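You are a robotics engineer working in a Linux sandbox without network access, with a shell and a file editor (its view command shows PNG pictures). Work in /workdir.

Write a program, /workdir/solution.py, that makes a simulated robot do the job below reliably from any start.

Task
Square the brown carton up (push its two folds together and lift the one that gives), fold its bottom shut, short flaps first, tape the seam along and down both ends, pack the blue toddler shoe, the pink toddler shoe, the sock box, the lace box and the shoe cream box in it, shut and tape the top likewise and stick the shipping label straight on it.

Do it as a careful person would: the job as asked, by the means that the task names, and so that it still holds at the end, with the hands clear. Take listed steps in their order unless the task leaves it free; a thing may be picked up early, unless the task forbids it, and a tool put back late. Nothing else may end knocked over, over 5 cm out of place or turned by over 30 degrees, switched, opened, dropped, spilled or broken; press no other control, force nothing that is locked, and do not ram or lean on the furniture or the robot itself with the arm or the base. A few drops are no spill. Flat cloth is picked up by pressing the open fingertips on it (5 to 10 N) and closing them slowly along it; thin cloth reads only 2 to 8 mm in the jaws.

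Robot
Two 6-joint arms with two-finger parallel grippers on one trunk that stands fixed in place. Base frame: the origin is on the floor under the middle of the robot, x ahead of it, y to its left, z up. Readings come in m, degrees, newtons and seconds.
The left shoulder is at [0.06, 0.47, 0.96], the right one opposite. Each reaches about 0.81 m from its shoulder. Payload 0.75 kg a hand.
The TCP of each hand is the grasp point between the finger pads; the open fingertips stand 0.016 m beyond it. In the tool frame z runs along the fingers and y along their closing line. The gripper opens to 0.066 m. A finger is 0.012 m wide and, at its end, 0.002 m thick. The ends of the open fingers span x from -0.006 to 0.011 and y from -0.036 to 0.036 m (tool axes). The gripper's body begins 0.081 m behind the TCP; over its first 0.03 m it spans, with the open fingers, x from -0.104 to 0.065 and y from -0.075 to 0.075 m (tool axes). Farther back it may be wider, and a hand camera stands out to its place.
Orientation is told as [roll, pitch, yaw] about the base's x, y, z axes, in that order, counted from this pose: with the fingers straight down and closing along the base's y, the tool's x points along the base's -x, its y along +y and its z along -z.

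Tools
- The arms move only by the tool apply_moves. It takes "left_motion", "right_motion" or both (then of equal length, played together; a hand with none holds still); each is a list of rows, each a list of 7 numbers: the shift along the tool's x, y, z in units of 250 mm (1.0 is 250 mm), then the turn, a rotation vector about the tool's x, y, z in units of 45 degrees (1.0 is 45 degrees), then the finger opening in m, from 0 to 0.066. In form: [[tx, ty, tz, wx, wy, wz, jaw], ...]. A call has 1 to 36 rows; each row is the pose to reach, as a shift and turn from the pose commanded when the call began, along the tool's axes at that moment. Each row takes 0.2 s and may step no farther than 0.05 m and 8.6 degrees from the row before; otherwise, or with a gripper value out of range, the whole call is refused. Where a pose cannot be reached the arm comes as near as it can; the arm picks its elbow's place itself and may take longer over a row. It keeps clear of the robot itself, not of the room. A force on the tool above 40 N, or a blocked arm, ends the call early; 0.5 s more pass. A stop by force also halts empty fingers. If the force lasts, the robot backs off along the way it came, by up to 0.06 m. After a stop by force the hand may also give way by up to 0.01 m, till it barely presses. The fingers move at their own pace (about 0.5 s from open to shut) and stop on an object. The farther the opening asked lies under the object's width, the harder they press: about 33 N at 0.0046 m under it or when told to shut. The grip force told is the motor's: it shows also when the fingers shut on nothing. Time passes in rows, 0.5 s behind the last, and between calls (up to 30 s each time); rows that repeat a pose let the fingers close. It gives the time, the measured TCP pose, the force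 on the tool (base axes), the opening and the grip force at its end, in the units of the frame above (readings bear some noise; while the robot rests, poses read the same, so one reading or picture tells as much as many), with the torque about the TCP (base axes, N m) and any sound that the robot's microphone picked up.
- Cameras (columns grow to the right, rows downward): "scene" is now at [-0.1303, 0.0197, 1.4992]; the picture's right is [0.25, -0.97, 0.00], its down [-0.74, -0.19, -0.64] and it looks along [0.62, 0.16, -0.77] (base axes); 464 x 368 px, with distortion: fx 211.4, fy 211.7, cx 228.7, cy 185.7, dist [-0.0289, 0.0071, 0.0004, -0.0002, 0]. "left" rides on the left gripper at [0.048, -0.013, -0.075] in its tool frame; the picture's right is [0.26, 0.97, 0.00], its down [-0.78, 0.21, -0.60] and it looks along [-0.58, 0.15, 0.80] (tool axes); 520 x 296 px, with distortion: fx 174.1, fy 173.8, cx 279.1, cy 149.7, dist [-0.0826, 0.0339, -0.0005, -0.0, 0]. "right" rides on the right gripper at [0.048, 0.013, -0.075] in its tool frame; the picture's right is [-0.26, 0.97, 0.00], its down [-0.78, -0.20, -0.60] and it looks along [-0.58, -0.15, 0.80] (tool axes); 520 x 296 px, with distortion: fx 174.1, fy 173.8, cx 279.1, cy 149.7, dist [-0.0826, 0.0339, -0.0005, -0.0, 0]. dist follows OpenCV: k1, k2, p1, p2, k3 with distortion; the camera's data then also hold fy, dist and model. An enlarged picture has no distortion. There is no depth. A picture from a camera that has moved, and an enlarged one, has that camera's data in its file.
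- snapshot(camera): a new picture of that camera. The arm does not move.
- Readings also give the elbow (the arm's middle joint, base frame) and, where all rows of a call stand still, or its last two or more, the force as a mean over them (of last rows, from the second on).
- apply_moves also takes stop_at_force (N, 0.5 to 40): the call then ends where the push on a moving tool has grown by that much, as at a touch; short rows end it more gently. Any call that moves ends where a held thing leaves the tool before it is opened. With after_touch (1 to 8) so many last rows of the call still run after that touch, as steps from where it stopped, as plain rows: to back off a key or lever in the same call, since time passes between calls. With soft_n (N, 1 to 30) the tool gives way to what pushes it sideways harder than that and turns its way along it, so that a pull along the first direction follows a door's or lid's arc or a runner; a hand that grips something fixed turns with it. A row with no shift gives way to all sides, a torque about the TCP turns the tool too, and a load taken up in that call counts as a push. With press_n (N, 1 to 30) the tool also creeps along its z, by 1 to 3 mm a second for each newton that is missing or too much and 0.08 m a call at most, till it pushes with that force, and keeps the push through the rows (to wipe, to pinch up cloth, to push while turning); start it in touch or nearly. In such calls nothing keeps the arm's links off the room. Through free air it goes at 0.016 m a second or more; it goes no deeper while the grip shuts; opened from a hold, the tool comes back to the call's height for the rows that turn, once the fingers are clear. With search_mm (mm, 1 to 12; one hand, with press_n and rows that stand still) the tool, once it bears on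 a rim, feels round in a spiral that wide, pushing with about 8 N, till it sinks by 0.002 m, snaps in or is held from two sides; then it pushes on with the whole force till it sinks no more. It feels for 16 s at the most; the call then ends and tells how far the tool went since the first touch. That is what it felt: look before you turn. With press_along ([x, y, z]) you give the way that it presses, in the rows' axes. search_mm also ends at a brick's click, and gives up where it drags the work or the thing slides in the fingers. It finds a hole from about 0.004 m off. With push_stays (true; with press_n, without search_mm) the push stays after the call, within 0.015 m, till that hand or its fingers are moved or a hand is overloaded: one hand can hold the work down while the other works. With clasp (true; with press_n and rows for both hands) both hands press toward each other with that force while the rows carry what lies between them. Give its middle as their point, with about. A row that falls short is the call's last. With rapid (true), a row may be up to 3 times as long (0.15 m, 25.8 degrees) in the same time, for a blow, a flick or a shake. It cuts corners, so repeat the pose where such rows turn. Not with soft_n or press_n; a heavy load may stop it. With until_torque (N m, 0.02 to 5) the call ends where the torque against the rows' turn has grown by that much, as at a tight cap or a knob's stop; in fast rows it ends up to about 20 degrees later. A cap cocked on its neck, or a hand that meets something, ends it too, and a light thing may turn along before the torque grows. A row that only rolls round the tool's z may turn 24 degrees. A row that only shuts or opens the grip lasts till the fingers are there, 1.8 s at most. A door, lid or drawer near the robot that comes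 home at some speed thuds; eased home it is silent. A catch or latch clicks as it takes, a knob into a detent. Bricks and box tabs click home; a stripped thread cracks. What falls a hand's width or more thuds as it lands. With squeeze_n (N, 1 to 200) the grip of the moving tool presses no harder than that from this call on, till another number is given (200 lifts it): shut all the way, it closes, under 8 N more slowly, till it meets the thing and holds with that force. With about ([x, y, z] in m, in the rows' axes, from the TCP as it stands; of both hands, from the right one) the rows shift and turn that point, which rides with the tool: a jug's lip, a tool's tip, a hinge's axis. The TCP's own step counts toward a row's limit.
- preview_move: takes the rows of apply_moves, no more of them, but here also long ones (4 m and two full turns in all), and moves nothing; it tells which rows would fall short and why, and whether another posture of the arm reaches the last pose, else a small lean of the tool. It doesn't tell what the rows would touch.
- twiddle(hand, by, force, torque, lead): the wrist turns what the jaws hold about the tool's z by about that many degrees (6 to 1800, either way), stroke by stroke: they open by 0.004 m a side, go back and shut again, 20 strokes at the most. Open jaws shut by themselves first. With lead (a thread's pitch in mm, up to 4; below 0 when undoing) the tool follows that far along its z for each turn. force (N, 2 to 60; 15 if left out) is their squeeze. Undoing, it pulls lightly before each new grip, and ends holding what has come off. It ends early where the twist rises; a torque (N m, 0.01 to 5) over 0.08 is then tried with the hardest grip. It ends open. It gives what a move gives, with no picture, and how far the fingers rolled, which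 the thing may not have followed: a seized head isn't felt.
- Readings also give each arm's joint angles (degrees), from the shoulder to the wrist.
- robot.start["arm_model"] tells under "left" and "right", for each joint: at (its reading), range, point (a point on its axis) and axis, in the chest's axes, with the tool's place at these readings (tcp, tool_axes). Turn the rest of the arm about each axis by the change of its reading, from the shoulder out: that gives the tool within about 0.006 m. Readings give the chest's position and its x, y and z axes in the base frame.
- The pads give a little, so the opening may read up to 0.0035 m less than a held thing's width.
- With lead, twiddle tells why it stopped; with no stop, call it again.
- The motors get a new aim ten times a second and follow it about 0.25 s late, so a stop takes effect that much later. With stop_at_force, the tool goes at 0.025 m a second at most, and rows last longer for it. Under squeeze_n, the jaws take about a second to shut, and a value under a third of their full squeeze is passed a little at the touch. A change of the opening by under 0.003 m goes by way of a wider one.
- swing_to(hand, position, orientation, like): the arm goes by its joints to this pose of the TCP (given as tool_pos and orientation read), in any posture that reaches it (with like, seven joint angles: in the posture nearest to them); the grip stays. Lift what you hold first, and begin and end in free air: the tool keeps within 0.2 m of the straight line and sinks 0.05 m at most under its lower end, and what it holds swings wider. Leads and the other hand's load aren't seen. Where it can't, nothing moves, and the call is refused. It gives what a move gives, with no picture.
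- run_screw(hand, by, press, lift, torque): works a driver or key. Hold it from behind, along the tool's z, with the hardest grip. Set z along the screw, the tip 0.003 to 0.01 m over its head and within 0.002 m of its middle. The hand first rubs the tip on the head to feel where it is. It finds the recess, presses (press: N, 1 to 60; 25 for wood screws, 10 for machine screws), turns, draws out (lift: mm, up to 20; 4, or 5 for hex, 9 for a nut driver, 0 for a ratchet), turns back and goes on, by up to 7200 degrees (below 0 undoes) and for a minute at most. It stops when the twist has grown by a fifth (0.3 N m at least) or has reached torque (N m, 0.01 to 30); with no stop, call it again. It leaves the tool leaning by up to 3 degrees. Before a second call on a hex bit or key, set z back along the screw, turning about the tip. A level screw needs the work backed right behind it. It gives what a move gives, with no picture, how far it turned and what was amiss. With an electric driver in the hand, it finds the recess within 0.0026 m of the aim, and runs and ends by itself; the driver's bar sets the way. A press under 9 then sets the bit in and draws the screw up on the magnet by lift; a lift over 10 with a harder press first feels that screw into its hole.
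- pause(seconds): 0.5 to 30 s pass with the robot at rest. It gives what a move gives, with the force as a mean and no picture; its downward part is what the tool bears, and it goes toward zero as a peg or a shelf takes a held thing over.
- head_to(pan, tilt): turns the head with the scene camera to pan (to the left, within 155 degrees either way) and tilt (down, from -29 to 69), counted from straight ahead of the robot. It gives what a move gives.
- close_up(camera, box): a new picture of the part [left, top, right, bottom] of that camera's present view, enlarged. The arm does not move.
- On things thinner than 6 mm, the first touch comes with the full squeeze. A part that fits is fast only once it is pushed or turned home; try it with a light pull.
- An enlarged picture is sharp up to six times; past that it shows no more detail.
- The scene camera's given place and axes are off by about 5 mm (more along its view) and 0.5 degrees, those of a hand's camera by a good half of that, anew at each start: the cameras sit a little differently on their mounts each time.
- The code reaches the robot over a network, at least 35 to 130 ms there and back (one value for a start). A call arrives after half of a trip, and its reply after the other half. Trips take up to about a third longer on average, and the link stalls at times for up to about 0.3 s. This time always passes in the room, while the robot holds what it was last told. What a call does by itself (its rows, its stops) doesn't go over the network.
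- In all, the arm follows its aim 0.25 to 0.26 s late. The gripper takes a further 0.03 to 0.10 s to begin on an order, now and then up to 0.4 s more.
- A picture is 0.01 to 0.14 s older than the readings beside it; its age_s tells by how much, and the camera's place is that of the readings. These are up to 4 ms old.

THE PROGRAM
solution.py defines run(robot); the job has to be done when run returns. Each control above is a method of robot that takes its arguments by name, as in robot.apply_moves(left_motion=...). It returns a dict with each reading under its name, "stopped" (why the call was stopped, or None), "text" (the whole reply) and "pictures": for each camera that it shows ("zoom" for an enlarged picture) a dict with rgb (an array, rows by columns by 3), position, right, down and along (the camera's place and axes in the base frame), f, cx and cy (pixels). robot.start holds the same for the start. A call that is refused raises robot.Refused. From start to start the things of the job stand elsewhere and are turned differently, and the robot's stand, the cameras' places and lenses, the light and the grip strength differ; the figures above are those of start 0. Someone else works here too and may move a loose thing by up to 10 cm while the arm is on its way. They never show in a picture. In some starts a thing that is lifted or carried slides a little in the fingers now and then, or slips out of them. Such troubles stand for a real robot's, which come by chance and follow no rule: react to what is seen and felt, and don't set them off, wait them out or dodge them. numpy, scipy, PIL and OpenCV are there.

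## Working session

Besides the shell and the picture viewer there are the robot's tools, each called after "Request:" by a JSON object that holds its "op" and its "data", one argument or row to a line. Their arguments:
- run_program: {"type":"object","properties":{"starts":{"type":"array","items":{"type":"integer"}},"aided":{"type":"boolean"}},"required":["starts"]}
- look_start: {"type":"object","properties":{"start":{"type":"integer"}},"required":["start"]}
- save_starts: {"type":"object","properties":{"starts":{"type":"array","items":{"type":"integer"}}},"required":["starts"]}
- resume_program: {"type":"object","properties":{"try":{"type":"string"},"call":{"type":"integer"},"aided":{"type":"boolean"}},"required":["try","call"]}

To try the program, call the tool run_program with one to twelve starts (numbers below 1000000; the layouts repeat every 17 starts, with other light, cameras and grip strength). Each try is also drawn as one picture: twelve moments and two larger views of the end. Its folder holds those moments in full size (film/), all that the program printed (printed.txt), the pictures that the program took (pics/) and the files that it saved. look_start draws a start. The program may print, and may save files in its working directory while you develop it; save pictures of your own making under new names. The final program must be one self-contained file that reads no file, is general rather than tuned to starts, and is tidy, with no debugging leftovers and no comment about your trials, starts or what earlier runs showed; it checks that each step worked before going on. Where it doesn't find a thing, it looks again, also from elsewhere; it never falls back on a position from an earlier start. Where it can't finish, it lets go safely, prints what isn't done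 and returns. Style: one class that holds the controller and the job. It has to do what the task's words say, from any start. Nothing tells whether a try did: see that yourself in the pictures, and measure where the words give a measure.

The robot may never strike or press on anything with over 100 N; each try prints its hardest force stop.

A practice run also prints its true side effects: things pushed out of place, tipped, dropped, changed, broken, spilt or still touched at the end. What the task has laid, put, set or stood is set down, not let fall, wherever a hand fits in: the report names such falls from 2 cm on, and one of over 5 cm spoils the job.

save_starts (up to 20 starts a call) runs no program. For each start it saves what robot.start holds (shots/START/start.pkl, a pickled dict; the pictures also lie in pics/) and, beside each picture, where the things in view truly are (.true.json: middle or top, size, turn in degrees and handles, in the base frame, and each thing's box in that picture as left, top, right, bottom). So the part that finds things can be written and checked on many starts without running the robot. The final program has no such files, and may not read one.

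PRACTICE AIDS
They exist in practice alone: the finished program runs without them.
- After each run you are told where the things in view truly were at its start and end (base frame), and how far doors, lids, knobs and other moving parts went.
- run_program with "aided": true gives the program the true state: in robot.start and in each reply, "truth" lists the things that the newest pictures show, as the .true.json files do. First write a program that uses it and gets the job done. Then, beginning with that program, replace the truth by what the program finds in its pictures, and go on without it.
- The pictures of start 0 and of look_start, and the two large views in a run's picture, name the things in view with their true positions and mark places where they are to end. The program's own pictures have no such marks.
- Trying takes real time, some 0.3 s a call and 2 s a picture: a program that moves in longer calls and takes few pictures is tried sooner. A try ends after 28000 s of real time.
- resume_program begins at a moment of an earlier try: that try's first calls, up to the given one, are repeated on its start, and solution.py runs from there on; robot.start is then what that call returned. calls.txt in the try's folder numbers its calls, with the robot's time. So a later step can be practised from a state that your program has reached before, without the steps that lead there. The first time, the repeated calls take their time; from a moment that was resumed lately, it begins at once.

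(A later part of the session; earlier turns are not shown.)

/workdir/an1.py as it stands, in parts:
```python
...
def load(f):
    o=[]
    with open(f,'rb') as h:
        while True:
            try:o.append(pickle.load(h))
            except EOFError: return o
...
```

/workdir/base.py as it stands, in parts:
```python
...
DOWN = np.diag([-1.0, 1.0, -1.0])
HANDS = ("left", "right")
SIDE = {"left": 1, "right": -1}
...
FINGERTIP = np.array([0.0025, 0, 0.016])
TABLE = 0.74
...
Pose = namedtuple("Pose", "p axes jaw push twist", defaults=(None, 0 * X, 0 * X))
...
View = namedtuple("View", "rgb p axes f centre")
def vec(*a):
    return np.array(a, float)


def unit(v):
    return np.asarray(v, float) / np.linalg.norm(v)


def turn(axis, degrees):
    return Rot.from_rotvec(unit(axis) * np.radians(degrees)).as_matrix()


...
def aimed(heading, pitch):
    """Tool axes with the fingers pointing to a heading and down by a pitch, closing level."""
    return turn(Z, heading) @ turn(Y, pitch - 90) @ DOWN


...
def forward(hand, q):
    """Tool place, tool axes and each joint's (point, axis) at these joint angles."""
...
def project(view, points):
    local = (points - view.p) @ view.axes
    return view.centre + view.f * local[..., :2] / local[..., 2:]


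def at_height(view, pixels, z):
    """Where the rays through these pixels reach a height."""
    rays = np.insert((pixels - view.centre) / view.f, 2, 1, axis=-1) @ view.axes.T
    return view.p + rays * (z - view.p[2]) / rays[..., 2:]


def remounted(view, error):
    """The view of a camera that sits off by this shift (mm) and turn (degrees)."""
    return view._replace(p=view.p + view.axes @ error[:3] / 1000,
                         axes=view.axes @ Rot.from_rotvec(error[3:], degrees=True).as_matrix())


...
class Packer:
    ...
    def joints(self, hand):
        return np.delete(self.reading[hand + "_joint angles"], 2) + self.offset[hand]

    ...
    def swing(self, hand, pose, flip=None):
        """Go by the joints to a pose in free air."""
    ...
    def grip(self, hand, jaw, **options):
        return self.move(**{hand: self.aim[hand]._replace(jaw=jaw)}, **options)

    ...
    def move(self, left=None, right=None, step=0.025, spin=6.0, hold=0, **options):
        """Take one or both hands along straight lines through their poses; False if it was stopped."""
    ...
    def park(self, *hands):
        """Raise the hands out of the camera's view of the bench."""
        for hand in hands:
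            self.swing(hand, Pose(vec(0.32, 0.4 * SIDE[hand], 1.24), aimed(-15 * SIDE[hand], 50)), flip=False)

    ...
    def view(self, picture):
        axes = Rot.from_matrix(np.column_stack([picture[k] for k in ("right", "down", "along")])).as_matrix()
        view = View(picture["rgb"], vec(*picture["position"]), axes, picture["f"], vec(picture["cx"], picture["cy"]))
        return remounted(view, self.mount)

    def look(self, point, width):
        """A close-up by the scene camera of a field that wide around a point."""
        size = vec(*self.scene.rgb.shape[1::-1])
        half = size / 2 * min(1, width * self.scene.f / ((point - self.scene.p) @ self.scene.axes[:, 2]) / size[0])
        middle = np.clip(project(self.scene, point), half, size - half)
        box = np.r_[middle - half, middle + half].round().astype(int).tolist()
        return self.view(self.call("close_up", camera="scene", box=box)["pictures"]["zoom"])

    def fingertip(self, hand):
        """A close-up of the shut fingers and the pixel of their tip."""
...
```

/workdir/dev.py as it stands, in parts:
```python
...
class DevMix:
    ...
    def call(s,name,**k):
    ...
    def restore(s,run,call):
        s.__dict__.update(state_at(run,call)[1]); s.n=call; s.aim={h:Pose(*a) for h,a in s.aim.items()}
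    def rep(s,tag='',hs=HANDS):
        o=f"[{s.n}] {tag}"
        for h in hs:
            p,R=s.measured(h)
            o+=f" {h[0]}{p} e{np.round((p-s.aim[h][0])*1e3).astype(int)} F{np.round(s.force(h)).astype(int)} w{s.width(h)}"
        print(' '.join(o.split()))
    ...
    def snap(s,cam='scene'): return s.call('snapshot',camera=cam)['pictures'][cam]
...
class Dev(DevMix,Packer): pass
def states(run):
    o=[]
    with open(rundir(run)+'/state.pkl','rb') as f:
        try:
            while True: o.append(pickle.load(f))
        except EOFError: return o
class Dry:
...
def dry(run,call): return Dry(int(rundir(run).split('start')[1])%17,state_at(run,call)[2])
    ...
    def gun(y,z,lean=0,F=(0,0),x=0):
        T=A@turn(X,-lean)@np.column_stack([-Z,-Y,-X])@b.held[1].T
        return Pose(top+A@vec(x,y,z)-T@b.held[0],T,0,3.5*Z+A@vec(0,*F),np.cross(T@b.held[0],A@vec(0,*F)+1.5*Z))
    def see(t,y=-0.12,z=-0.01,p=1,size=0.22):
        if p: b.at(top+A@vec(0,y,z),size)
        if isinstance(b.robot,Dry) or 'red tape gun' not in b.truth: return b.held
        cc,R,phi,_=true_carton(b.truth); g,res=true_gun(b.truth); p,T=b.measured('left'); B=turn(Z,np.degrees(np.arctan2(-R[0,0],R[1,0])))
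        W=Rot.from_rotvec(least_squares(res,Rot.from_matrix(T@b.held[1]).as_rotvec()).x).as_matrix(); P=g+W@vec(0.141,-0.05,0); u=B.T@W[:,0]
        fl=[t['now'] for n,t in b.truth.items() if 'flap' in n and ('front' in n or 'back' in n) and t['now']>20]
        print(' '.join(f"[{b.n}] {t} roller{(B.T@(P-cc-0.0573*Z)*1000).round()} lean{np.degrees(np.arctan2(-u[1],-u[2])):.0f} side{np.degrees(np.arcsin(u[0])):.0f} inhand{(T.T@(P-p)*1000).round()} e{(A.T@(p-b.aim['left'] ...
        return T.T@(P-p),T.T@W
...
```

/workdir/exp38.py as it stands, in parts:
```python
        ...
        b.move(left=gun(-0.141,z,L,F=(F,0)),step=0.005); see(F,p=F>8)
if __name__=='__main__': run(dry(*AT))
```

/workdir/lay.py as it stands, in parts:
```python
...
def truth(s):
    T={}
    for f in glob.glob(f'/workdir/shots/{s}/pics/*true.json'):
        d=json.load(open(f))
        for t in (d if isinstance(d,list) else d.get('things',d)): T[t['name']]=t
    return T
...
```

```bash
cd /workdir && python3 mont.py - 3 600 -7:-1
```

```text
/workdir/runs/047_start14 6 (960, 1800, 3)
```

View /workdir/pics/a.png

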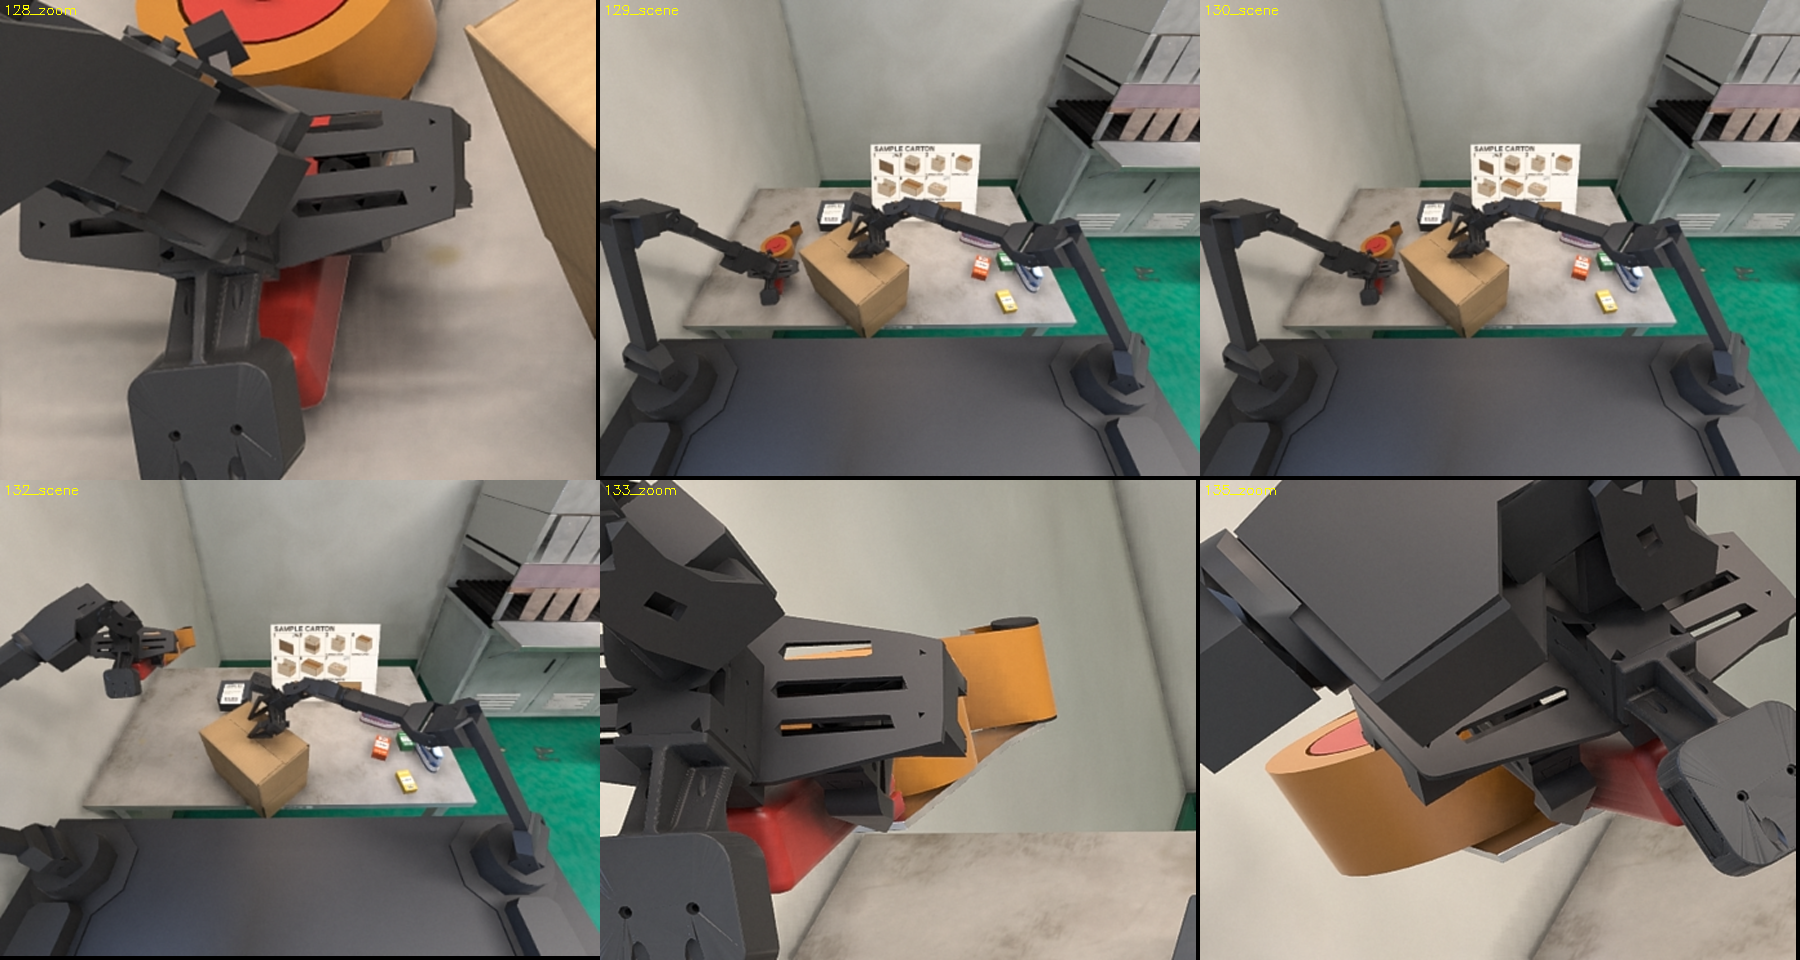

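```bash
cd /workdir && cat > solution.py <<'EOF'
import sys
sys.path.insert(0,'/workdir')
from dev import *
AT=26,88
def run(robot):
    b=Dev(robot); b.restore(*AT); b.cal14()
    c,A=b.see('',0); top=c+0.0573*Z; gun,see=b.gunkit(c,A)
    GRIP=vec(-0.036,-0.018,-0.001); K=turn(Y,-30)@turn(Z,180)@DOWN; G=turn(Z,10); T=G@K
    H=vec(0.474,0.409,0.769)+G@GRIP
    b.swing('left',Pose(H+0.2*Z,T,0.045),flip=False)
    b.move(left=Pose(H+0.05*Z,T)); b.snap('left'); b.move(left=Pose(H,T),step=0.01)
    b.held=(K.T@(vec(0.141,-0.05,0)-GRIP),K.T); print(b.held[0]); b.snap('left'); b.tg('open')
    b.grip('left',0); b.rep('grip',['left']); b.snap('left'); b.tg('grip')
    P=vec(0.42,0.39,1.1); W=3.5*Z; V=G@turn(Y,30)@K; N=H+G@vec(0.19,0,-0.028)
    b.move(left=[Pose(N+G@turn(Y,a)@G.T@(H-N),G@turn(Y,a)@K,0,W*0.7) for a in (15,30)],step=0.015); b.tg('tilt')
    b.move(left=[Pose(H+0.22*Z,V,0,W),Pose(P,V,0,W)],step=0.015); b.tg('lift')
    b.move(left=[Pose(P,turn(Z,80)@V,0,W),gun(0.2,0.05,30)]); b.held=see('up',y=0.15,z=0.1,size=0.5)
if __name__=='__main__': run(dry(*AT))
EOF
python3 solution.py
```

```text
[88] l[0.35 0.27 1.029] e[-1 0 -1] F[ 0 0 -2] w0.0655 r[0.378 0.12 0.959] e[0 0 7] F[ 2 2 12] w0.0659
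[88]  c[0.357 0.112 0.881] yaw-44 ax[ 0.  0. -1.] bbf=90 bw=92 fbf=90 lbf=90 lw=88 rbf=90 rw=88
  swing l [  19   -6  120  -22   41 -136]
[0.154 0.032 0.088]
[95] grip l[0.406 0.394 0.755] e[-35 9 -13] F[ 0 0 -2] w0.0
```

Request:
{"op": "resume_program", "data": {
  "try": "026_start14",
  "call": 88,
  "aided": true
}}

```text
start 14: the program ran to its end; ended at 165 s after 14 calls; force stops 1, the hardest at 43 N; side effects: pk carton back bottom is still touched; pk carton front bottom is still touched; picture: runs/048_start14/film.png
truly, at the start (base frame, m): blue toddler shoe middle [0.444, -0.457, 0.781], turned 1.0 degrees; brown carton inside top [0.405, 0.13, 0.828], turned -90.0 degrees; pink toddler shoe middle [0.594, -0.331, 0.781], turned -108.0 degrees; sock box middle [0.459, -0.301, 0.756], turned 68.0 degrees; lace box middle [0.327, -0.352, 0.752], turned -81.0 degrees; shoe cream box middle [0.485, -0.392, 0.757], turned -89.0 degrees; shipping label middle [0.685, 0.235, 0.815], turned -90.0 degrees; brown carton back bottom flap middle [0.356, -0.04, 0.752], turned to 0.0 degrees (shut 90.0, open 0.0); brown carton front bottom flap middle [0.356, 0.13, 0.742], turned to 0.0 degrees (shut 90.0, open 0.0); brown carton right wall middle [0.455, -0.08, 0.745], turned to 2.0 degrees (shut 90.0, open 0.0); brown carton right bottom flap middle [0.36, -0.08, 0.745], turned to -0.0 degrees (shut 90.0, open 0.0); brown carton left bottom flap middle [0.36, 0.17, 0.749], turned to 0.0 degrees (shut 90.0, open 0.0); brown carton back wall middle [0.455, -0.04, 0.752], turned to 178.0 degrees (shut 90.0, open 0.0); brown carton left wall middle [0.455, 0.17, 0.749], turned to 2.0 degrees (shut 90.0, open 0.0); brown carton back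 top flap middle [0.554, -0.04, 0.752], turned to 0.0 degrees (shut 90.0, open 0.0); brown carton front top flap middle [0.554, 0.13, 0.742], turned to 0.0 degrees (shut 90.0, open 0.0)
truly, at the end (base frame, m): brown carton middle [0.297, 0.174, 0.881], turned -134.0 degrees; blue toddler shoe middle [0.444, -0.457, 0.781], turned 1.0 degrees; brown carton inside top [0.359, 0.114, 0.931], turned -134.0 degrees; pink toddler shoe middle [0.594, -0.331, 0.781], turned -108.0 degrees; sock box middle [0.459, -0.301, 0.756], turned 68.0 degrees; lace box middle [0.327, -0.352, 0.752], turned -81.0 degrees; shoe cream box middle [0.485, -0.392, 0.757], turned -89.0 degrees; shipping label middle [0.685, 0.235, 0.815], turned -90.0 degrees; brown carton back bottom flap middle [0.387, 0.078, 0.944], turned to 81.5 degrees (shut 90.0, open 0.0); brown carton left bottom flap middle [0.414, 0.173, 0.933], turned to 90.0 degrees (shut 90.0, open 0.0); brown carton front bottom flap middle [0.328, 0.144, 0.941], turned to 84.2 degrees (shut 90.0, open 0.0); brown carton back wall middle [0.417, 0.049, 0.881], turned to 92.3 degrees (shut 90.0, open 0.0); brown carton right bottom flap middle [0.3, 0.05, 0.933], turned to 90.0 degrees (shut 90.0, open 0.0); brown carton left wall middle [0.445, 0.203, 0.881], turned to 87.7 degrees (shut 90.0, open 0.0); brown carton right wall middle [0.269, 0.02, 0.881], turned to 87.7 degrees (shut 90.0, open 0.0); brown carton back top flap middle [0.418, 0.048, 0.783], turned to -1.1 degrees (shut 90.0, open 0.0)
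truly, parts that move: brown carton back bottom flap turns from 90 (shut) to 0 (open) degrees: 0 at the start, 0 to 90.3 on the way, 81.5 at the end; brown carton front bottom flap turns from 90 (shut) to 0 (open) degrees: 0 at the start, 0 to 89.9 on the way, 84.2 at the end; brown carton right wall turns from 90 (shut) to 0 (open) degrees: 2 at the start, 2 to 87.7 on the way, 87.7 at the end; brown carton right bottom flap turns from 90 (shut) to 0 (open) degrees: -0 at the start, -0 to 90 on the way, 90 at the end; brown carton left bottom flap turns from 90 (shut) to 0 (open) degrees: 0 at the start, 0 to 90 on the way, 90 at the end; brown carton back wall turns from 90 (shut) to 0 (open) degrees: 178 at the start, 92.3 to 178 on the way, 92.3 at the end; brown carton left wall turns from 90 (shut) to 0 (open) degrees: 2 at the start, 2 to 87.7 on the way, 87.7 at the end; brown carton back top flap turns from 90 (shut) to 0 (open) degrees: 0 at the start, -1.1 to 0 on the way, -1.1 at the end
[88] l[0.35 0.27 1.029] e[-1 0 -1] F[ 0 -1 -3] w0.0655 r[0.378 0.12 0.959] e[0 0 7] F[ 2 2 12] w0.0659
[88]  c[0.357 0.112 0.881] yaw-44 ax[ 0.  0. -1.] bbf=90 bw=92 fbf=90 lbf=90 lw=88 rbf=90 rw=88
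STOP 93 stopped in row 6 (left hand): the force on the tool passed its limit at 43 N (the readings
[0.154 0.032 0.088]
[94] open roller[0.668 0.413 0.769] u[0.96 0.29 0. ] w[-0. 0. 1.] inhand[151. 5. 146.] [ 52. -5. -166.] fit0
[95] grip l[0.463 0.386 0.802] e[0 2 0] F[-1 0 1] w0.0
[96] grip roller[0.668 0.415 0.769] u[0.93 0.37 0. ] w[-0. 0. 1.] inhand[152. 8. 145.] [ 50. -7. -162.] fit0
[97] tilt roller[0.668 0.415 0.769] u[0.93 0.37 0. ] w[ 0. -0. 1.] inhand[185. 9. 101.] [ 2. -1. -168.] fit0
```

```bash
cd /workdir && python3 mont.py - 2 520 -4:
```

```text
/workdir/runs/048_start14 4 (832, 1040, 3)
```

View /workdir/pics/a.png

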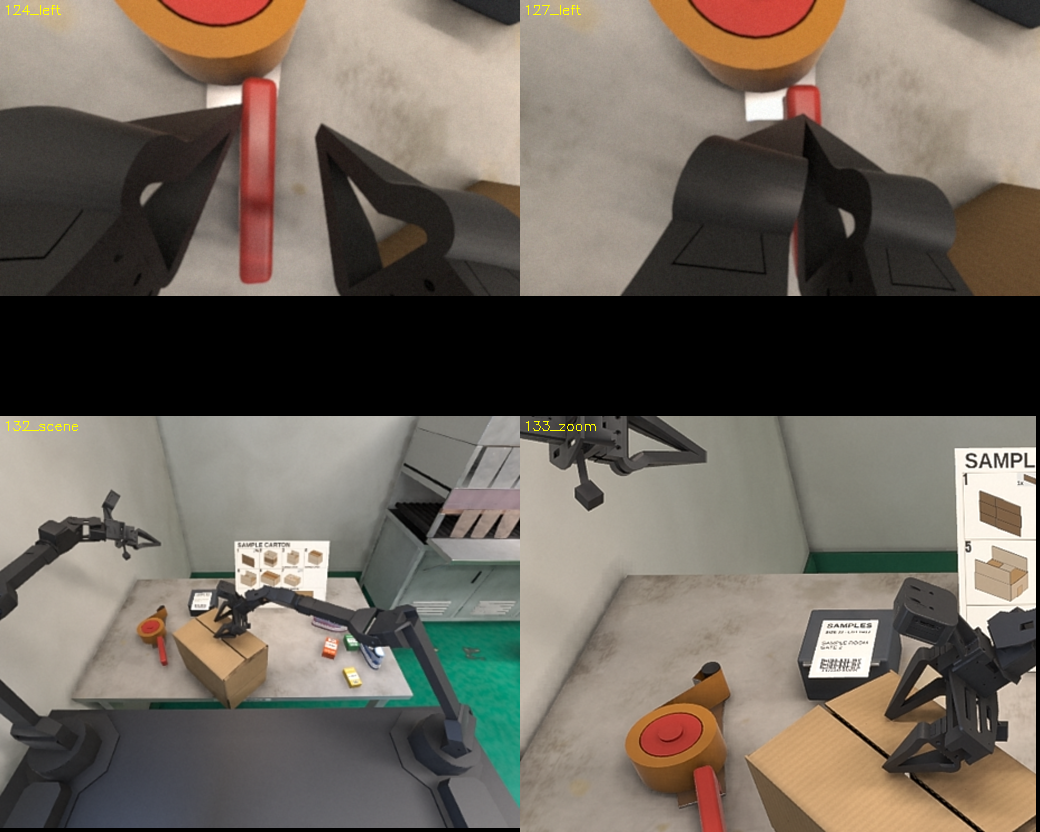

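```bash
cd /workdir && cat lib.py | head -40; cat runs/048_start14/pics/124_left.json; ls runs/048_start14/pics | tail; python3 - <<'EOF'
from dev import *
from lay import truth
print(truth(14)['red tape gun'])
for r in (46,48):
  for t,s,rd in states(r)[:7]:
    g=s.get('truth',{}).get('red tape gun'); print(r,t,g and (g['centre'],g['yaw'],g['handles']),rd['left_joint angles'],rd['left_wrist_force'])
EOF
```

```text
import numpy as np, time, cv2, pickle, os
from scipy.spatial.transform import Rotation as Rot, Slerp
np.set_printoptions(precision=3,suppress=True,linewidth=160)
R0=np.diag([-1.,1,-1])
def V(*a): return np.array(a,float)
def unit(v): v=np.asarray(v,float); return v/np.linalg.norm(v)
def rot(axis,deg): return Rot.from_rotvec(unit(axis)*np.radians(deg)).as_matrix()
X,Y,Z=np.eye(3)
def rpy2R(o): return Rot.from_euler('xyz',o,degrees=True).as_matrix()@R0
def R2rpy(R): return Rot.from_matrix(R@R0.T).as_euler('xyz',degrees=True)
def frame(z,y):
    z=unit(z); y=np.asarray(y,float); y=unit(y-z*(y@z)); return np.column_stack([np.cross(y,z),y,z])
def framex(z,x):
    z=unit(z); x=np.asarray(x,float); x=unit(x-z*(x@z)); return np.column_stack([x,np.cross(z,x),z])
class Bot:
    def __init__(s,robot):
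        s.r=robot; s.last=robot.start; s.n=0
        s.cmd={h:[*s.meas(h),s.last[h+'_gripper_width']] for h in ('left','right')}
        for h in s.cmd: s.cmd[h][2]=min(0.066,max(0,s.cmd[h][2]))
    def meas(s,h): return np.array(s.last[h+'_tool_pos']),rpy2R(s.last[h+'_orientation'])
    def call(s,name,**k):
        r=getattr(s.r,name)(**k); s.n+=1
        if 'left_tool_pos' in r: s.last=r
        return r
    def swing(s,h,p,R,**k):
        r=s.call('swing_to',hand=h,position=list(map(float,p)),orientation=list(map(float,R2rpy(R))),**k)
        s.cmd[h][:2]=[np.array(p,float),R]; return r
    def move(s,left=None,right=None,step=0.04,astep=8,hold=0,**k):
        W={h:(w if isinstance(w,list) else [w]) for h,w in (('left',left),('right',right)) if w is not None}
        n=max(len(w) for w in W.values())
        cur={h:list(s.cmd[h]) for h in W}; P={h:[] for h in W}
        for i in range(n):
            T={}; m=1
            for h in W:
                w=list(W[h][min(i,len(W[h])-1)]); w+= [None]*(3-len(w))
                T[h]=[c if x is None else x for x,c in zip(w,cur[h])]; T[h][0]=np.array(T[h][0],float)
                m=max(m,np.linalg.norm(T[h][0]-cur[h][0])/step,np.degrees(Rot.from_matrix(cur[h][1].T@T[h][1]).magnitude())/astep)
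            m=int(np.ceil(m-1e-6))
            for h in W:
                rv=Rot.from_matrix(cur[h][1].T@T[h][1]).as_rotvec()
{"position": [0.4552, 0.3724, 0.887], "right": [0.2602, -0.9474, 0.1864], "down": [-0.9654, -0.2513, 0.0701], "along": [-0.0194, -0.1981, -0.98], "f": 174.1, "cx": 279.1, "cy": 149.7, "fy": 173.8, "dist": [-0.0826, 0.0339, -0.0005, -0.0, 0], "model": "radial", "age_s": 0.027}122_left.json
122_left.png
124_left.json
124_left.png
127_left.json
127_left.png
132_scene.json
132_scene.png
133_zoom.json
133_zoom.pngTraceback (most recent call last):
  File "<stdin>", line 3, in <module>
KeyError: 'red tape gun'
```

```bash
cd /workdir && python3 - <<'EOF'
from dev import *
for r in (15,21,24,25,26,29,34,37,38,46,48):
  last=None
  try: S=states(r)
  except Exception as e: continue
  for x in S:
    t,s,rd=x[:3] if len(x)>2 else (*x,None)
    g=s.get('truth',{}).get('red tape gun') if isinstance(s,dict) else None
    if g and g['centre']!=last and g['centre'][2]<0.78: print(r,t,g['centre'],g['yaw'],g['handles']); last=g['centre']
EOF
python3 mont.py - 2 520 0 1
```

```text
21 66.9 [0.497, 0.423, 0.769] 16.0 [[0.413, 0.38, 0.769]]
24 67.2 [0.497, 0.423, 0.769] 16.0 [[0.413, 0.38, 0.769]]
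26 147.8 [0.497, 0.423, 0.769] 16.0 [[0.413, 0.38, 0.769]]
26 150.6 [0.498, 0.425, 0.769] 15.0 [[0.412, 0.384, 0.769]]
29 148.7 [0.497, 0.423, 0.769] 16.0 [[0.413, 0.38, 0.769]]
29 152.0 [0.498, 0.425, 0.769] 15.0 [[0.412, 0.385, 0.769]]
34 245.3 [0.473, 0.413, 0.774] 10.0 [[0.384, 0.38, 0.778]]
34 246.5 [0.472, 0.411, 0.769] 11.0 [[0.384, 0.376, 0.769]]
37 148.7 [0.497, 0.423, 0.769] 16.0 [[0.413, 0.38, 0.769]]
37 152.2 [0.497, 0.424, 0.769] 16.0 [[0.412, 0.381, 0.769]]
38 149.0 [0.497, 0.423, 0.769] 16.0 [[0.413, 0.38, 0.769]]
38 151.2 [0.532, 0.439, 0.772] 37.0 [[0.468, 0.369, 0.764]]
38 152.6 [0.539, 0.444, 0.769] 34.0 [[0.471, 0.377, 0.769]]
46 148.9 [0.497, 0.423, 0.769] 16.0 [[0.413, 0.38, 0.769]]
46 150.7 [0.498, 0.422, 0.769] 18.0 [[0.414, 0.377, 0.769]]
46 151.7 [0.506, 0.406, 0.769] 7.0 [[0.415, 0.377, 0.769]]
48 148.8 [0.497, 0.423, 0.769] 16.0 [[0.413, 0.38, 0.769]]
48 150.9 [0.519, 0.42, 0.769] 17.0 [[0.435, 0.377, 0.769]]
48 152.1 [0.519, 0.409, 0.769] 22.0 [[0.439, 0.359, 0.769]]
/workdir/runs/048_start14 2 (416, 1040, 3)
```

View /workdir/runs/048_start14/pics/122_left.png

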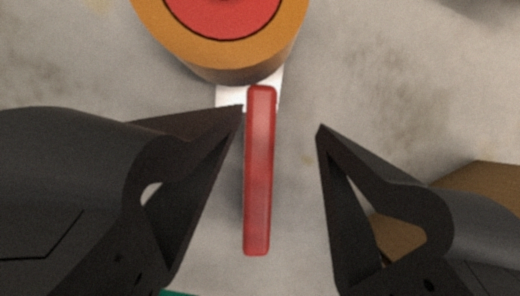

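```bash
cd /workdir && sed -i 's/G=turn(Z,10)/G=turn(Z,16)/; s/vec(0.474,0.409,0.769)/vec(0.497,0.423,0.769)/; s/GRIP=vec(-0.036,-0.018,-0.001)/GRIP=vec(-0.036,-0.018,-0.003)/' solution.py && python3 solution.py
```

```text
[88] l[0.35 0.27 1.029] e[-1 0 -1] F[ 0 0 -2] w0.0655 r[0.378 0.12 0.959] e[0 0 7] F[ 2 2 12] w0.0659
[88]  c[0.357 0.112 0.881] yaw-44 ax[ 0.  0. -1.] bbf=90 bw=92 fbf=90 lbf=90 lw=88 rbf=90 rw=88
  swing l [  18   -1  115  -24   43 -131]
[0.155 0.032 0.086]
[95] grip l[0.434 0.403 0.754] e[-33 7 -12] F[ 0 0 -2] w0.0
```

Request:
{"op": "resume_program", "data": {
  "try": "026_start14",
  "call": 88,
  "aided": true
}}

```text
start 14: the program ran to its end; ended at 166 s after 14 calls; force stops 1, the hardest at 41 N; side effects: pk carton back bottom is still touched; pk carton front bottom is still touched; picture: runs/049_start14/film.png
truly, at the start (base frame, m): blue toddler shoe middle [0.444, -0.457, 0.781], turned 1.0 degrees; brown carton inside top [0.405, 0.13, 0.828], turned -90.0 degrees; pink toddler shoe middle [0.594, -0.331, 0.781], turned -108.0 degrees; sock box middle [0.459, -0.301, 0.756], turned 68.0 degrees; lace box middle [0.327, -0.352, 0.752], turned -81.0 degrees; shoe cream box middle [0.485, -0.392, 0.757], turned -89.0 degrees; shipping label middle [0.685, 0.235, 0.815], turned -90.0 degrees; brown carton back bottom flap middle [0.356, -0.04, 0.752], turned to 0.0 degrees (shut 90.0, open 0.0); brown carton front bottom flap middle [0.356, 0.13, 0.742], turned to 0.0 degrees (shut 90.0, open 0.0); brown carton right wall middle [0.455, -0.08, 0.745], turned to 2.0 degrees (shut 90.0, open 0.0); brown carton right bottom flap middle [0.36, -0.08, 0.745], turned to -0.0 degrees (shut 90.0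, open 0.0); brown carton left bottom flap middle [0.36, 0.17, 0.749], turned to 0.0 degrees (shut 90.0, open 0.0); brown carton back wall middle [0.455, -0.04, 0.752], turned to 178.0 degrees (shut 90.0, open 0.0); brown carton left wall middle [0.455, 0.17, 0.749], turned to 2.0 degrees (shut 90.0, open 0.0); brown carton back top flap middle [0.554, -0.04, 0.752], turned to 0.0 degrees (shut 90.0, open 0.0); brown carton front top flap middle [0.554, 0.13, 0.742], turned to 0.0 degrees (shut 90.0, open 0.0)
truly, at the end (base frame, m): brown carton middle [0.297, 0.174, 0.881], turned -134.0 degrees; blue toddler shoe middle [0.444, -0.457, 0.781], turned 1.0 degrees; brown carton inside top [0.359, 0.114, 0.931], turned -134.0 degrees; pink toddler shoe middle [0.594, -0.331, 0.781], turned -108.0 degrees; sock box middle [0.459, -0.301, 0.756], turned 68.0 degrees; lace box middle [0.327, -0.352, 0.752], turned -81.0 degrees; shoe cream box middle [0.485, -0.392, 0.757], turned -89.0 degrees; shipping label middle [0.685, 0.235, 0.815], turned -90.0 degrees; brown carton back bottom flap middle [0.387, 0.078, 0.944], turned to 81.3 degrees (shut 90.0, open 0.0); brown carton left bottom flap middle [0.414, 0.173, 0.933], turned to 90.0 degrees (shut 90.0, open 0.0); brown carton front bottom flap middle [0.328, 0.144, 0.942], turned to 84.1 degrees (shut 90.0, open 0.0); brown carton back wall middle [0.417, 0.049, 0.881], turned to 92.3 degrees (shut 90.0, open 0.0); brown carton right bottom flap middle [0.3, 0.05, 0.933], turned to 90.0 degrees (shut 90.0, open 0.0); brown carton right wall middle [0.269, 0.02, 0.881], turned to 87.7 degrees (shut 90.0, open 0.0); brown carton back top flap middle [0.418, 0.048, 0.783], turned to -1.1 degrees (shut 90.0, open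 0.0); brown carton left top flap middle [0.445, 0.202, 0.787], turned to 0.3 degrees (shut 90.0, open 0.0)
truly, parts that move: brown carton back bottom flap turns from 90 (shut) to 0 (open) degrees: 0 at the start, 0 to 90.3 on the way, 81.3 at the end; brown carton front bottom flap turns from 90 (shut) to 0 (open) degrees: 0 at the start, 0 to 89.9 on the way, 84.1 at the end; brown carton right wall turns from 90 (shut) to 0 (open) degrees: 2 at the start, 2 to 87.7 on the way, 87.7 at the end; brown carton right bottom flap turns from 90 (shut) to 0 (open) degrees: -0 at the start, -0 to 90 on the way, 90 at the end; brown carton left bottom flap turns from 90 (shut) to 0 (open) degrees: 0 at the start, 0 to 90 on the way, 90 at the end; brown carton back wall turns from 90 (shut) to 0 (open) degrees: 178 at the start, 92.3 to 178 on the way, 92.3 at the end; brown carton left wall turns from 90 (shut) to 0 (open) degrees: 2 at the start, 2 to 87.7 on the way, 87.7 at the end; brown carton back top flap turns from 90 (shut) to 0 (open) degrees: 0 at the start, -1.1 to 0 on the way, -1.1 at the end
[88] l[0.35 0.27 1.029] e[-1 0 -1] F[ 0 -1 -3] w0.0655 r[0.378 0.12 0.959] e[0 0 7] F[ 2 2 12] w0.0659
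[88]  c[0.357 0.112 0.881] yaw-44 ax[ 0.  0. -1.] bbf=90 bw=92 fbf=90 lbf=90 lw=88 rbf=90 rw=88
STOP 93 stopped in row 6 (left hand): the force on the tool passed its limit at 41 N (the readings
[0.155 0.032 0.086]
[94] open roller[0.668 0.416 0.769] u[ 0.95 0.3 -0. ] w[ 0. -0. 1.] inhand[128. 27. 131.] [ 53. -3. -171.] fit0
[95] grip l[0.489 0.394 0.804] e[1 0 1] F[-2 -1 1] w0.0
[96] grip roller[0.668 0.416 0.769] u[0.95 0.3 0. ] w[-0. -0. 1.] inhand[125. 26. 132.] [ 54. -3. -170.] fit0
[97] tilt roller[0.668 0.416 0.769] u[ 0.95 0.3 -0. ] w[-0. 0. 1.] inhand[155. 34. 98.] [ 2. -1. -179.] fit0
```

```bash
cd /workdir && python3 mont.py - 2 520 -4:
```

```text
/workdir/runs/049_start14 4 (832, 1040, 3)
```

View /workdir/pics/a.png

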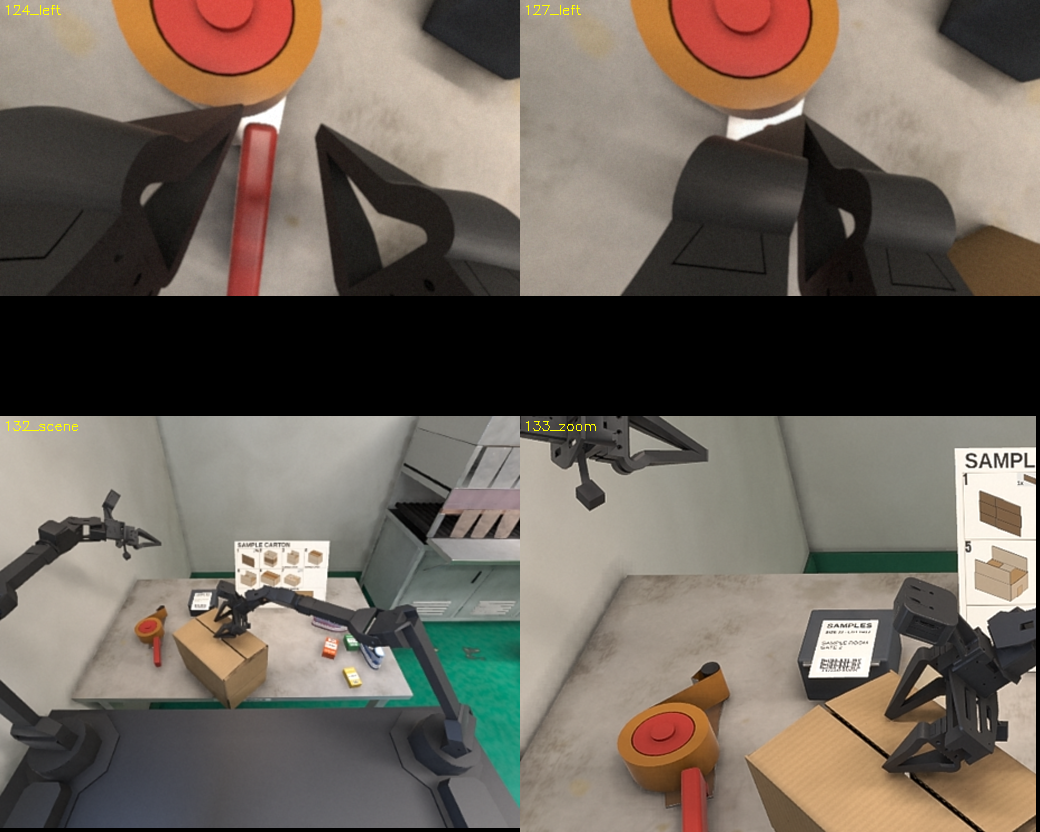

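```bash
cd /workdir && cat >> dev.py <<'EOF'
M14=vec(1.6,4.3,-3.8,-0.5,-0.4,-0.6)
def loadview(f,mount=np.zeros(6)):
    d=json.load(open(f[:-4]+'.json')); ax=Rot.from_matrix(np.column_stack([d[k] for k in ('right','down','along')])).as_matrix()
    return remounted(View(cv2.imread(f)[...,::-1].copy(),vec(*d['position']),ax,d['f'],vec(d['cx'],d['cy'])),mount)
def ortho(v,c,R,w,h,k=2000):
    g=np.stack(np.meshgrid(np.arange(-w/2,w/2,1/k),np.arange(h/2,-h/2,-1/k)),-1)
    return cv2.remap(v.rgb,project(v,c+g@R[:,:2].T).astype('f'),None,1)
def grid(im,k=2000,d=0.02):
    h,w=im.shape[:2]; im=im.copy()
    for i in range(-20,21):
        col=(0,255,0) if i==0 else (0,160,255); x=int(w/2+i*d*k); y=int(h/2+i*d*k)
        if 0<=x<w: im[::4,x]=col
        if 0<=y<h: im[y,::4]=col
    return im
def save(im): cv2.imwrite('/workdir/pics/a.png',np.ascontiguousarray(im[...,::-1]))
EOF
python3 - <<'EOF'
from dev import *
t,s,rd=states(49)[-1]; g=[x[1]['truth']['red tape gun'] for x in states(49) if 'red tape gun' in x[1].get('truth',{})][-1]; print(g)
v=loadview('runs/049_start14/pics/133_zoom.png',M14)
c=vec(*g['centre']); R=turn(Z,g['yaw'])
ims=[grid(ortho(v,c+w*Z,R,0.34,0.16,2500),2500) for w in (0.017,-0.027)]
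q=np.delete(rd['left_joint angles'],2)+s['offset']['left']; p,T,_=forward('left',q); print(q)
im=v.rgb.copy(); cv2.circle(im,project(v,p+T@FINGERTIP).astype(int),3,(0,255,0),-1)
a=np.vstack(ims); im=cv2.resize(im[:400,:400],(a.shape[0],a.shape[0])); save(np.hstack([a,im]))
EOF
```

```text
{'name': 'red tape gun', 'centre': [0.519, 0.422, 0.769], 'size': [0.307, 0.125, 0.058], 'yaw': 17.0, 'tilt': 0, 'foot_top_z': [0.74, 0.798], 'handles': [[0.435, 0.378, 0.769]]}
[  2.3   5.1  85.4  61.7  60.5 -42.9]
```

View /workdir/pics/a.png

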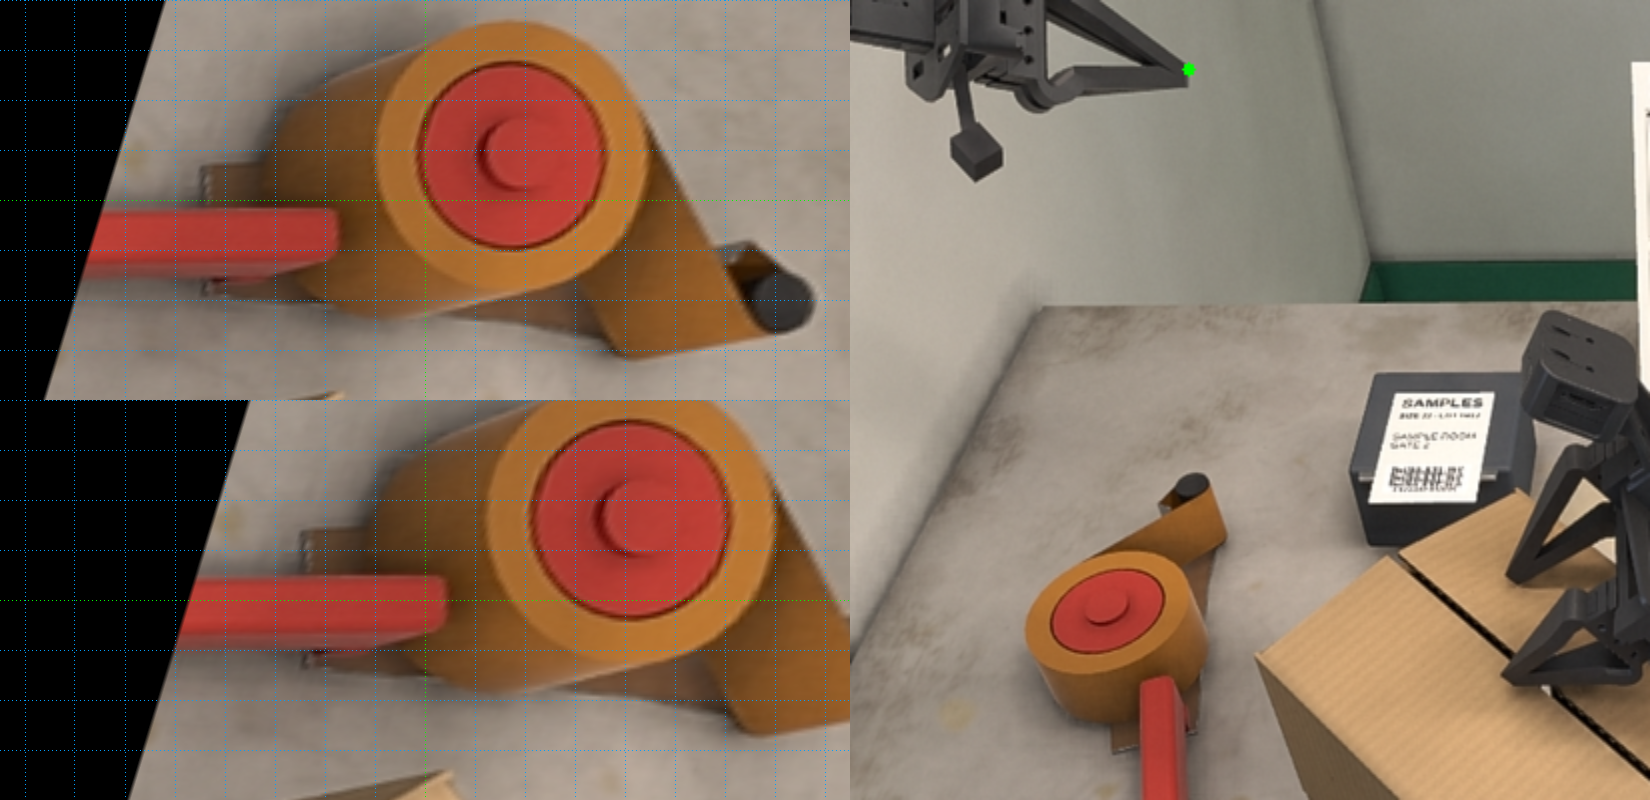

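```bash
cd /workdir && cp solution.py exp49.py && cat > solution.py <<'EOF'
import sys
sys.path.insert(0,'/workdir')
from dev import *
def run(robot):
    b=Dev(robot); b.park(*HANDS); b.call("head_to", pan=3, tilt=50)
    b.scene=b.view(b.snap()); room=b.look(vec(0.4,0,TABLE),9); D=[]
    S=[b.look(vec(0.45,y,TABLE),0.62) for y in (0.5,0.1,-0.3)]
    grey = cv2.GaussianBlur(np.log(room.rgb.max(axis=2) + 5.0), None, 0.8)
    plain = (np.hypot(*np.gradient(grey)) < 0.07) & (grey > np.percentile(grey, 90) - 0.45)
    clearance = cv2.distanceTransform(plain.astype(np.uint8), cv2.DIST_L2, 3)
    for hand in HANDS:
        chance, g, n = np.random.default_rng(1), SIDE[hand], 0
        b.move(**{hand: Pose(vec(0.35, 0.25 * g, 1.05), aimed(-30 * g, 70), 0)}, step=0.04)
        for _ in range(50000):
            p = chance.uniform((0.22, -0.2, 0.87), (0.55, 0.42, 1.1)) * (1, g, 1); pitch=chance.uniform(25, 100)
            axes = aimed(-g * chance.uniform(-30, 150), pitch) @ turn(Z, chance.uniform(-1, 1)*(180 if pitch>50 else 60))
            u, v = project(room, p + axes @ FINGERTIP).astype(int)
            ground = at_height(room, vec(u, v), TABLE)
            if clearance[v, u] < 8 or ground[0] > 0.66 or ground[1] > 0.62 or unit(p - room.p) @ axes[:, 2] > 0.7: continue
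            try:
                b.move(**{hand: Pose(p, axes)}, step=0.035, spin=7)
                D.append((hand, b.joints(hand), *b.fingertip(hand),b.sense[hand])); n+=1
            except (RuntimeError, IndexError, robot.Refused): continue
            if n == 60: break
        b.park(hand)
    pickle.dump((room,S,D),open('cal.pkl','wb'))
EOF
```

```text
(no output)
```

Request:
{"op": "run_program", "data": {
  "starts": [14,3],
  "aided": true
}}

```text
start 14: the program ran to its end; ended at 388 s after 252 calls; force stops 0; side effects: none; picture: runs/050_start14/film.png
truly, at the start (base frame, m): blue toddler shoe middle [0.444, -0.457, 0.781], turned 1.0 degrees; brown carton inside top [0.405, 0.13, 0.828], turned -90.0 degrees; pink toddler shoe middle [0.594, -0.331, 0.781], turned -108.0 degrees; sock box middle [0.459, -0.301, 0.756], turned 68.0 degrees; lace box middle [0.327, -0.352, 0.752], turned -81.0 degrees; shoe cream box middle [0.485, -0.392, 0.757], turned -89.0 degrees; shipping label middle [0.685, 0.235, 0.815], turned -90.0 degrees; brown carton back bottom flap middle [0.356, -0.04, 0.752], turned to 0.0 degrees (shut 90.0, open 0.0); brown carton front bottom flap middle [0.356, 0.13, 0.742], turned to 0.0 degrees (shut 90.0, open 0.0); brown carton right wall middle [0.455, -0.08, 0.745], turned to 2.0 degrees (shut 90.0, open 0.0); brown carton right bottom flap middle [0.36, -0.08, 0.745], turned to -0.0 degrees (shut 90.0, open 0.0); brown carton left bottom flap middle [0.36, 0.17, 0.749], turned to 0.0 degrees (shut 90.0, open 0.0); brown carton back wall middle [0.455, -0.04, 0.752], turned to 178.0 degrees (shut 90.0, open 0.0); brown carton left wall middle [0.455, 0.17, 0.749], turned to 2.0 degrees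 (shut 90.0, open 0.0); brown carton back top flap middle [0.554, -0.04, 0.752], turned to 0.0 degrees (shut 90.0, open 0.0); brown carton front top flap middle [0.554, 0.13, 0.742], turned to 0.0 degrees (shut 90.0, open 0.0)
truly, at the end (base frame, m): blue toddler shoe middle [0.444, -0.457, 0.781], turned 1.0 degrees; brown carton inside top [0.405, 0.13, 0.828], turned -90.0 degrees; pink toddler shoe middle [0.594, -0.331, 0.781], turned -108.0 degrees; sock box middle [0.459, -0.301, 0.756], turned 68.0 degrees; lace box middle [0.327, -0.352, 0.752], turned -81.0 degrees; shoe cream box middle [0.485, -0.392, 0.757], turned -89.0 degrees; shipping label middle [0.685, 0.235, 0.815], turned -90.0 degrees
truly, parts that move: brown carton back bottom flap turns from 90 (shut) to 0 (open) degrees: 0 at the start, 0 to 0 on the way, 0 at the end; brown carton front bottom flap turns from 90 (shut) to 0 (open) degrees: 0 at the start, 0 to 0 on the way, 0 at the end; brown carton right wall turns from 90 (shut) to 0 (open) degrees: 2 at the start, 2 to 2 on the way, 2 at the end; brown carton right bottom flap turns from 90 (shut) to 0 (open) degrees: -0 at the start, -0 to -0 on the way, -0 at the end; brown carton left bottom flap turns from 90 (shut) to 0 (open) degrees: 0 at the start, 0 to 0 on the way, 0 at the end; brown carton back wall turns from 90 (shut) to 0 (open) degrees: 178 at the start, 178 to 178 on the way, 178 at the end; brown carton left wall turns from 90 (shut) to 0 (open) degrees: 2 at the start, 2 to 2 on the way, 2 at the end; brown carton back top flap turns from 90 (shut) to 0 (open) degrees: 0 at the start, 0 to 0 on the way, 0 at the end

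start 3: the program ran to its end; ended at 400 s after 253 calls; force stops 1, the hardest at 40 N; side effects: none; picture: runs/050_start3/film.png
truly, at the start (base frame, m): blue toddler shoe middle [0.499, -0.211, 0.781], turned 2.0 degrees; brown carton inside top [0.295, 0.211, 0.828], turned -85.0 degrees; pink toddler shoe middle [0.49, -0.3, 0.781], turned 4.0 degrees; sock box middle [0.319, -0.298, 0.756], turned 142.0 degrees; lace box middle [0.56, -0.055, 0.752], turned -84.0 degrees; shoe cream box middle [0.395, -0.426, 0.757], turned 134.0 degrees; shipping label middle [0.7, 0.3, 0.815], turned -104.0 degrees; brown carton left wall middle [0.341, 0.255, 0.749], turned to 2.0 degrees (shut 90.0, open 0.0); brown carton left top flap middle [0.435, 0.263, 0.749], turned to 0.0 degrees (shut 90.0, open 0.0); brown carton front top flap middle [0.443, 0.224, 0.742], turned to 0.0 degrees (shut 90.0, open 0.0); brown carton left bottom flap middle [0.246, 0.247, 0.749], turned to 0.0 degrees (shut 90.0, open 0.0); brown carton front bottom flap middle [0.246, 0.206, 0.742], turned to 0.0 degrees (shut 90.0, open 0.0); brown carton back wall middle [0.359, 0.046, 0.752], turned to 178.0 degrees (shut 90.0, open 0.0); brown carton back top flap middle [0.458, 0.054, 0.752], turned to 0.0 degrees (shut 90.0, open 0.0); brown carton back bottom flap middle [0.261, 0.037, 0.752], turned to 0.0 degrees (shut 90.0, open 0.0); red tape gun middle [0.48, 0.433, 0.769], turned -2.0 degrees
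truly, at the end (base frame, m): blue toddler shoe middle [0.497, -0.212, 0.781], turned 2.0 degrees; brown carton inside top [0.295, 0.211, 0.828], turned -85.0 degrees; pink toddler shoe middle [0.49, -0.3, 0.781], turned 4.0 degrees; sock box middle [0.319, -0.298, 0.756], turned 142.0 degrees; lace box middle [0.56, -0.055, 0.752], turned -84.0 degrees; shoe cream box middle [0.395, -0.426, 0.757], turned 134.0 degrees; shipping label middle [0.7, 0.3, 0.815], turned -104.0 degrees
truly, parts that move: brown carton left wall turns from 90 (shut) to 0 (open) degrees: 2 at the start, 2 to 2 on the way, 2 at the end; brown carton left top flap turns from 90 (shut) to 0 (open) degrees: 0 at the start, 0 to 0 on the way, 0 at the end; brown carton front top flap turns from 90 (shut) to 0 (open) degrees: 0 at the start, 0 to 0 on the way, 0 at the end; brown carton left bottom flap turns from 90 (shut) to 0 (open) degrees: 0 at the start, 0 to 0 on the way, 0 at the end; brown carton front bottom flap turns from 90 (shut) to 0 (open) degrees: 0 at the start, 0 to 0 on the way, 0 at the end; brown carton back wall turns from 90 (shut) to 0 (open) degrees: 178 at the start, 178 to 178 on the way, 178 at the end; brown carton back top flap turns from 90 (shut) to 0 (open) degrees: 0 at the start, 0 to 0 on the way, 0 at the end; brown carton back bottom flap turns from 90 (shut) to 0 (open) degrees: 0 at the start, 0 to 0 on the way, 0 at the end
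STOP 142 stopped in row 8 (right hand): the force on the tool passed its limit at 40 N (the reading
```

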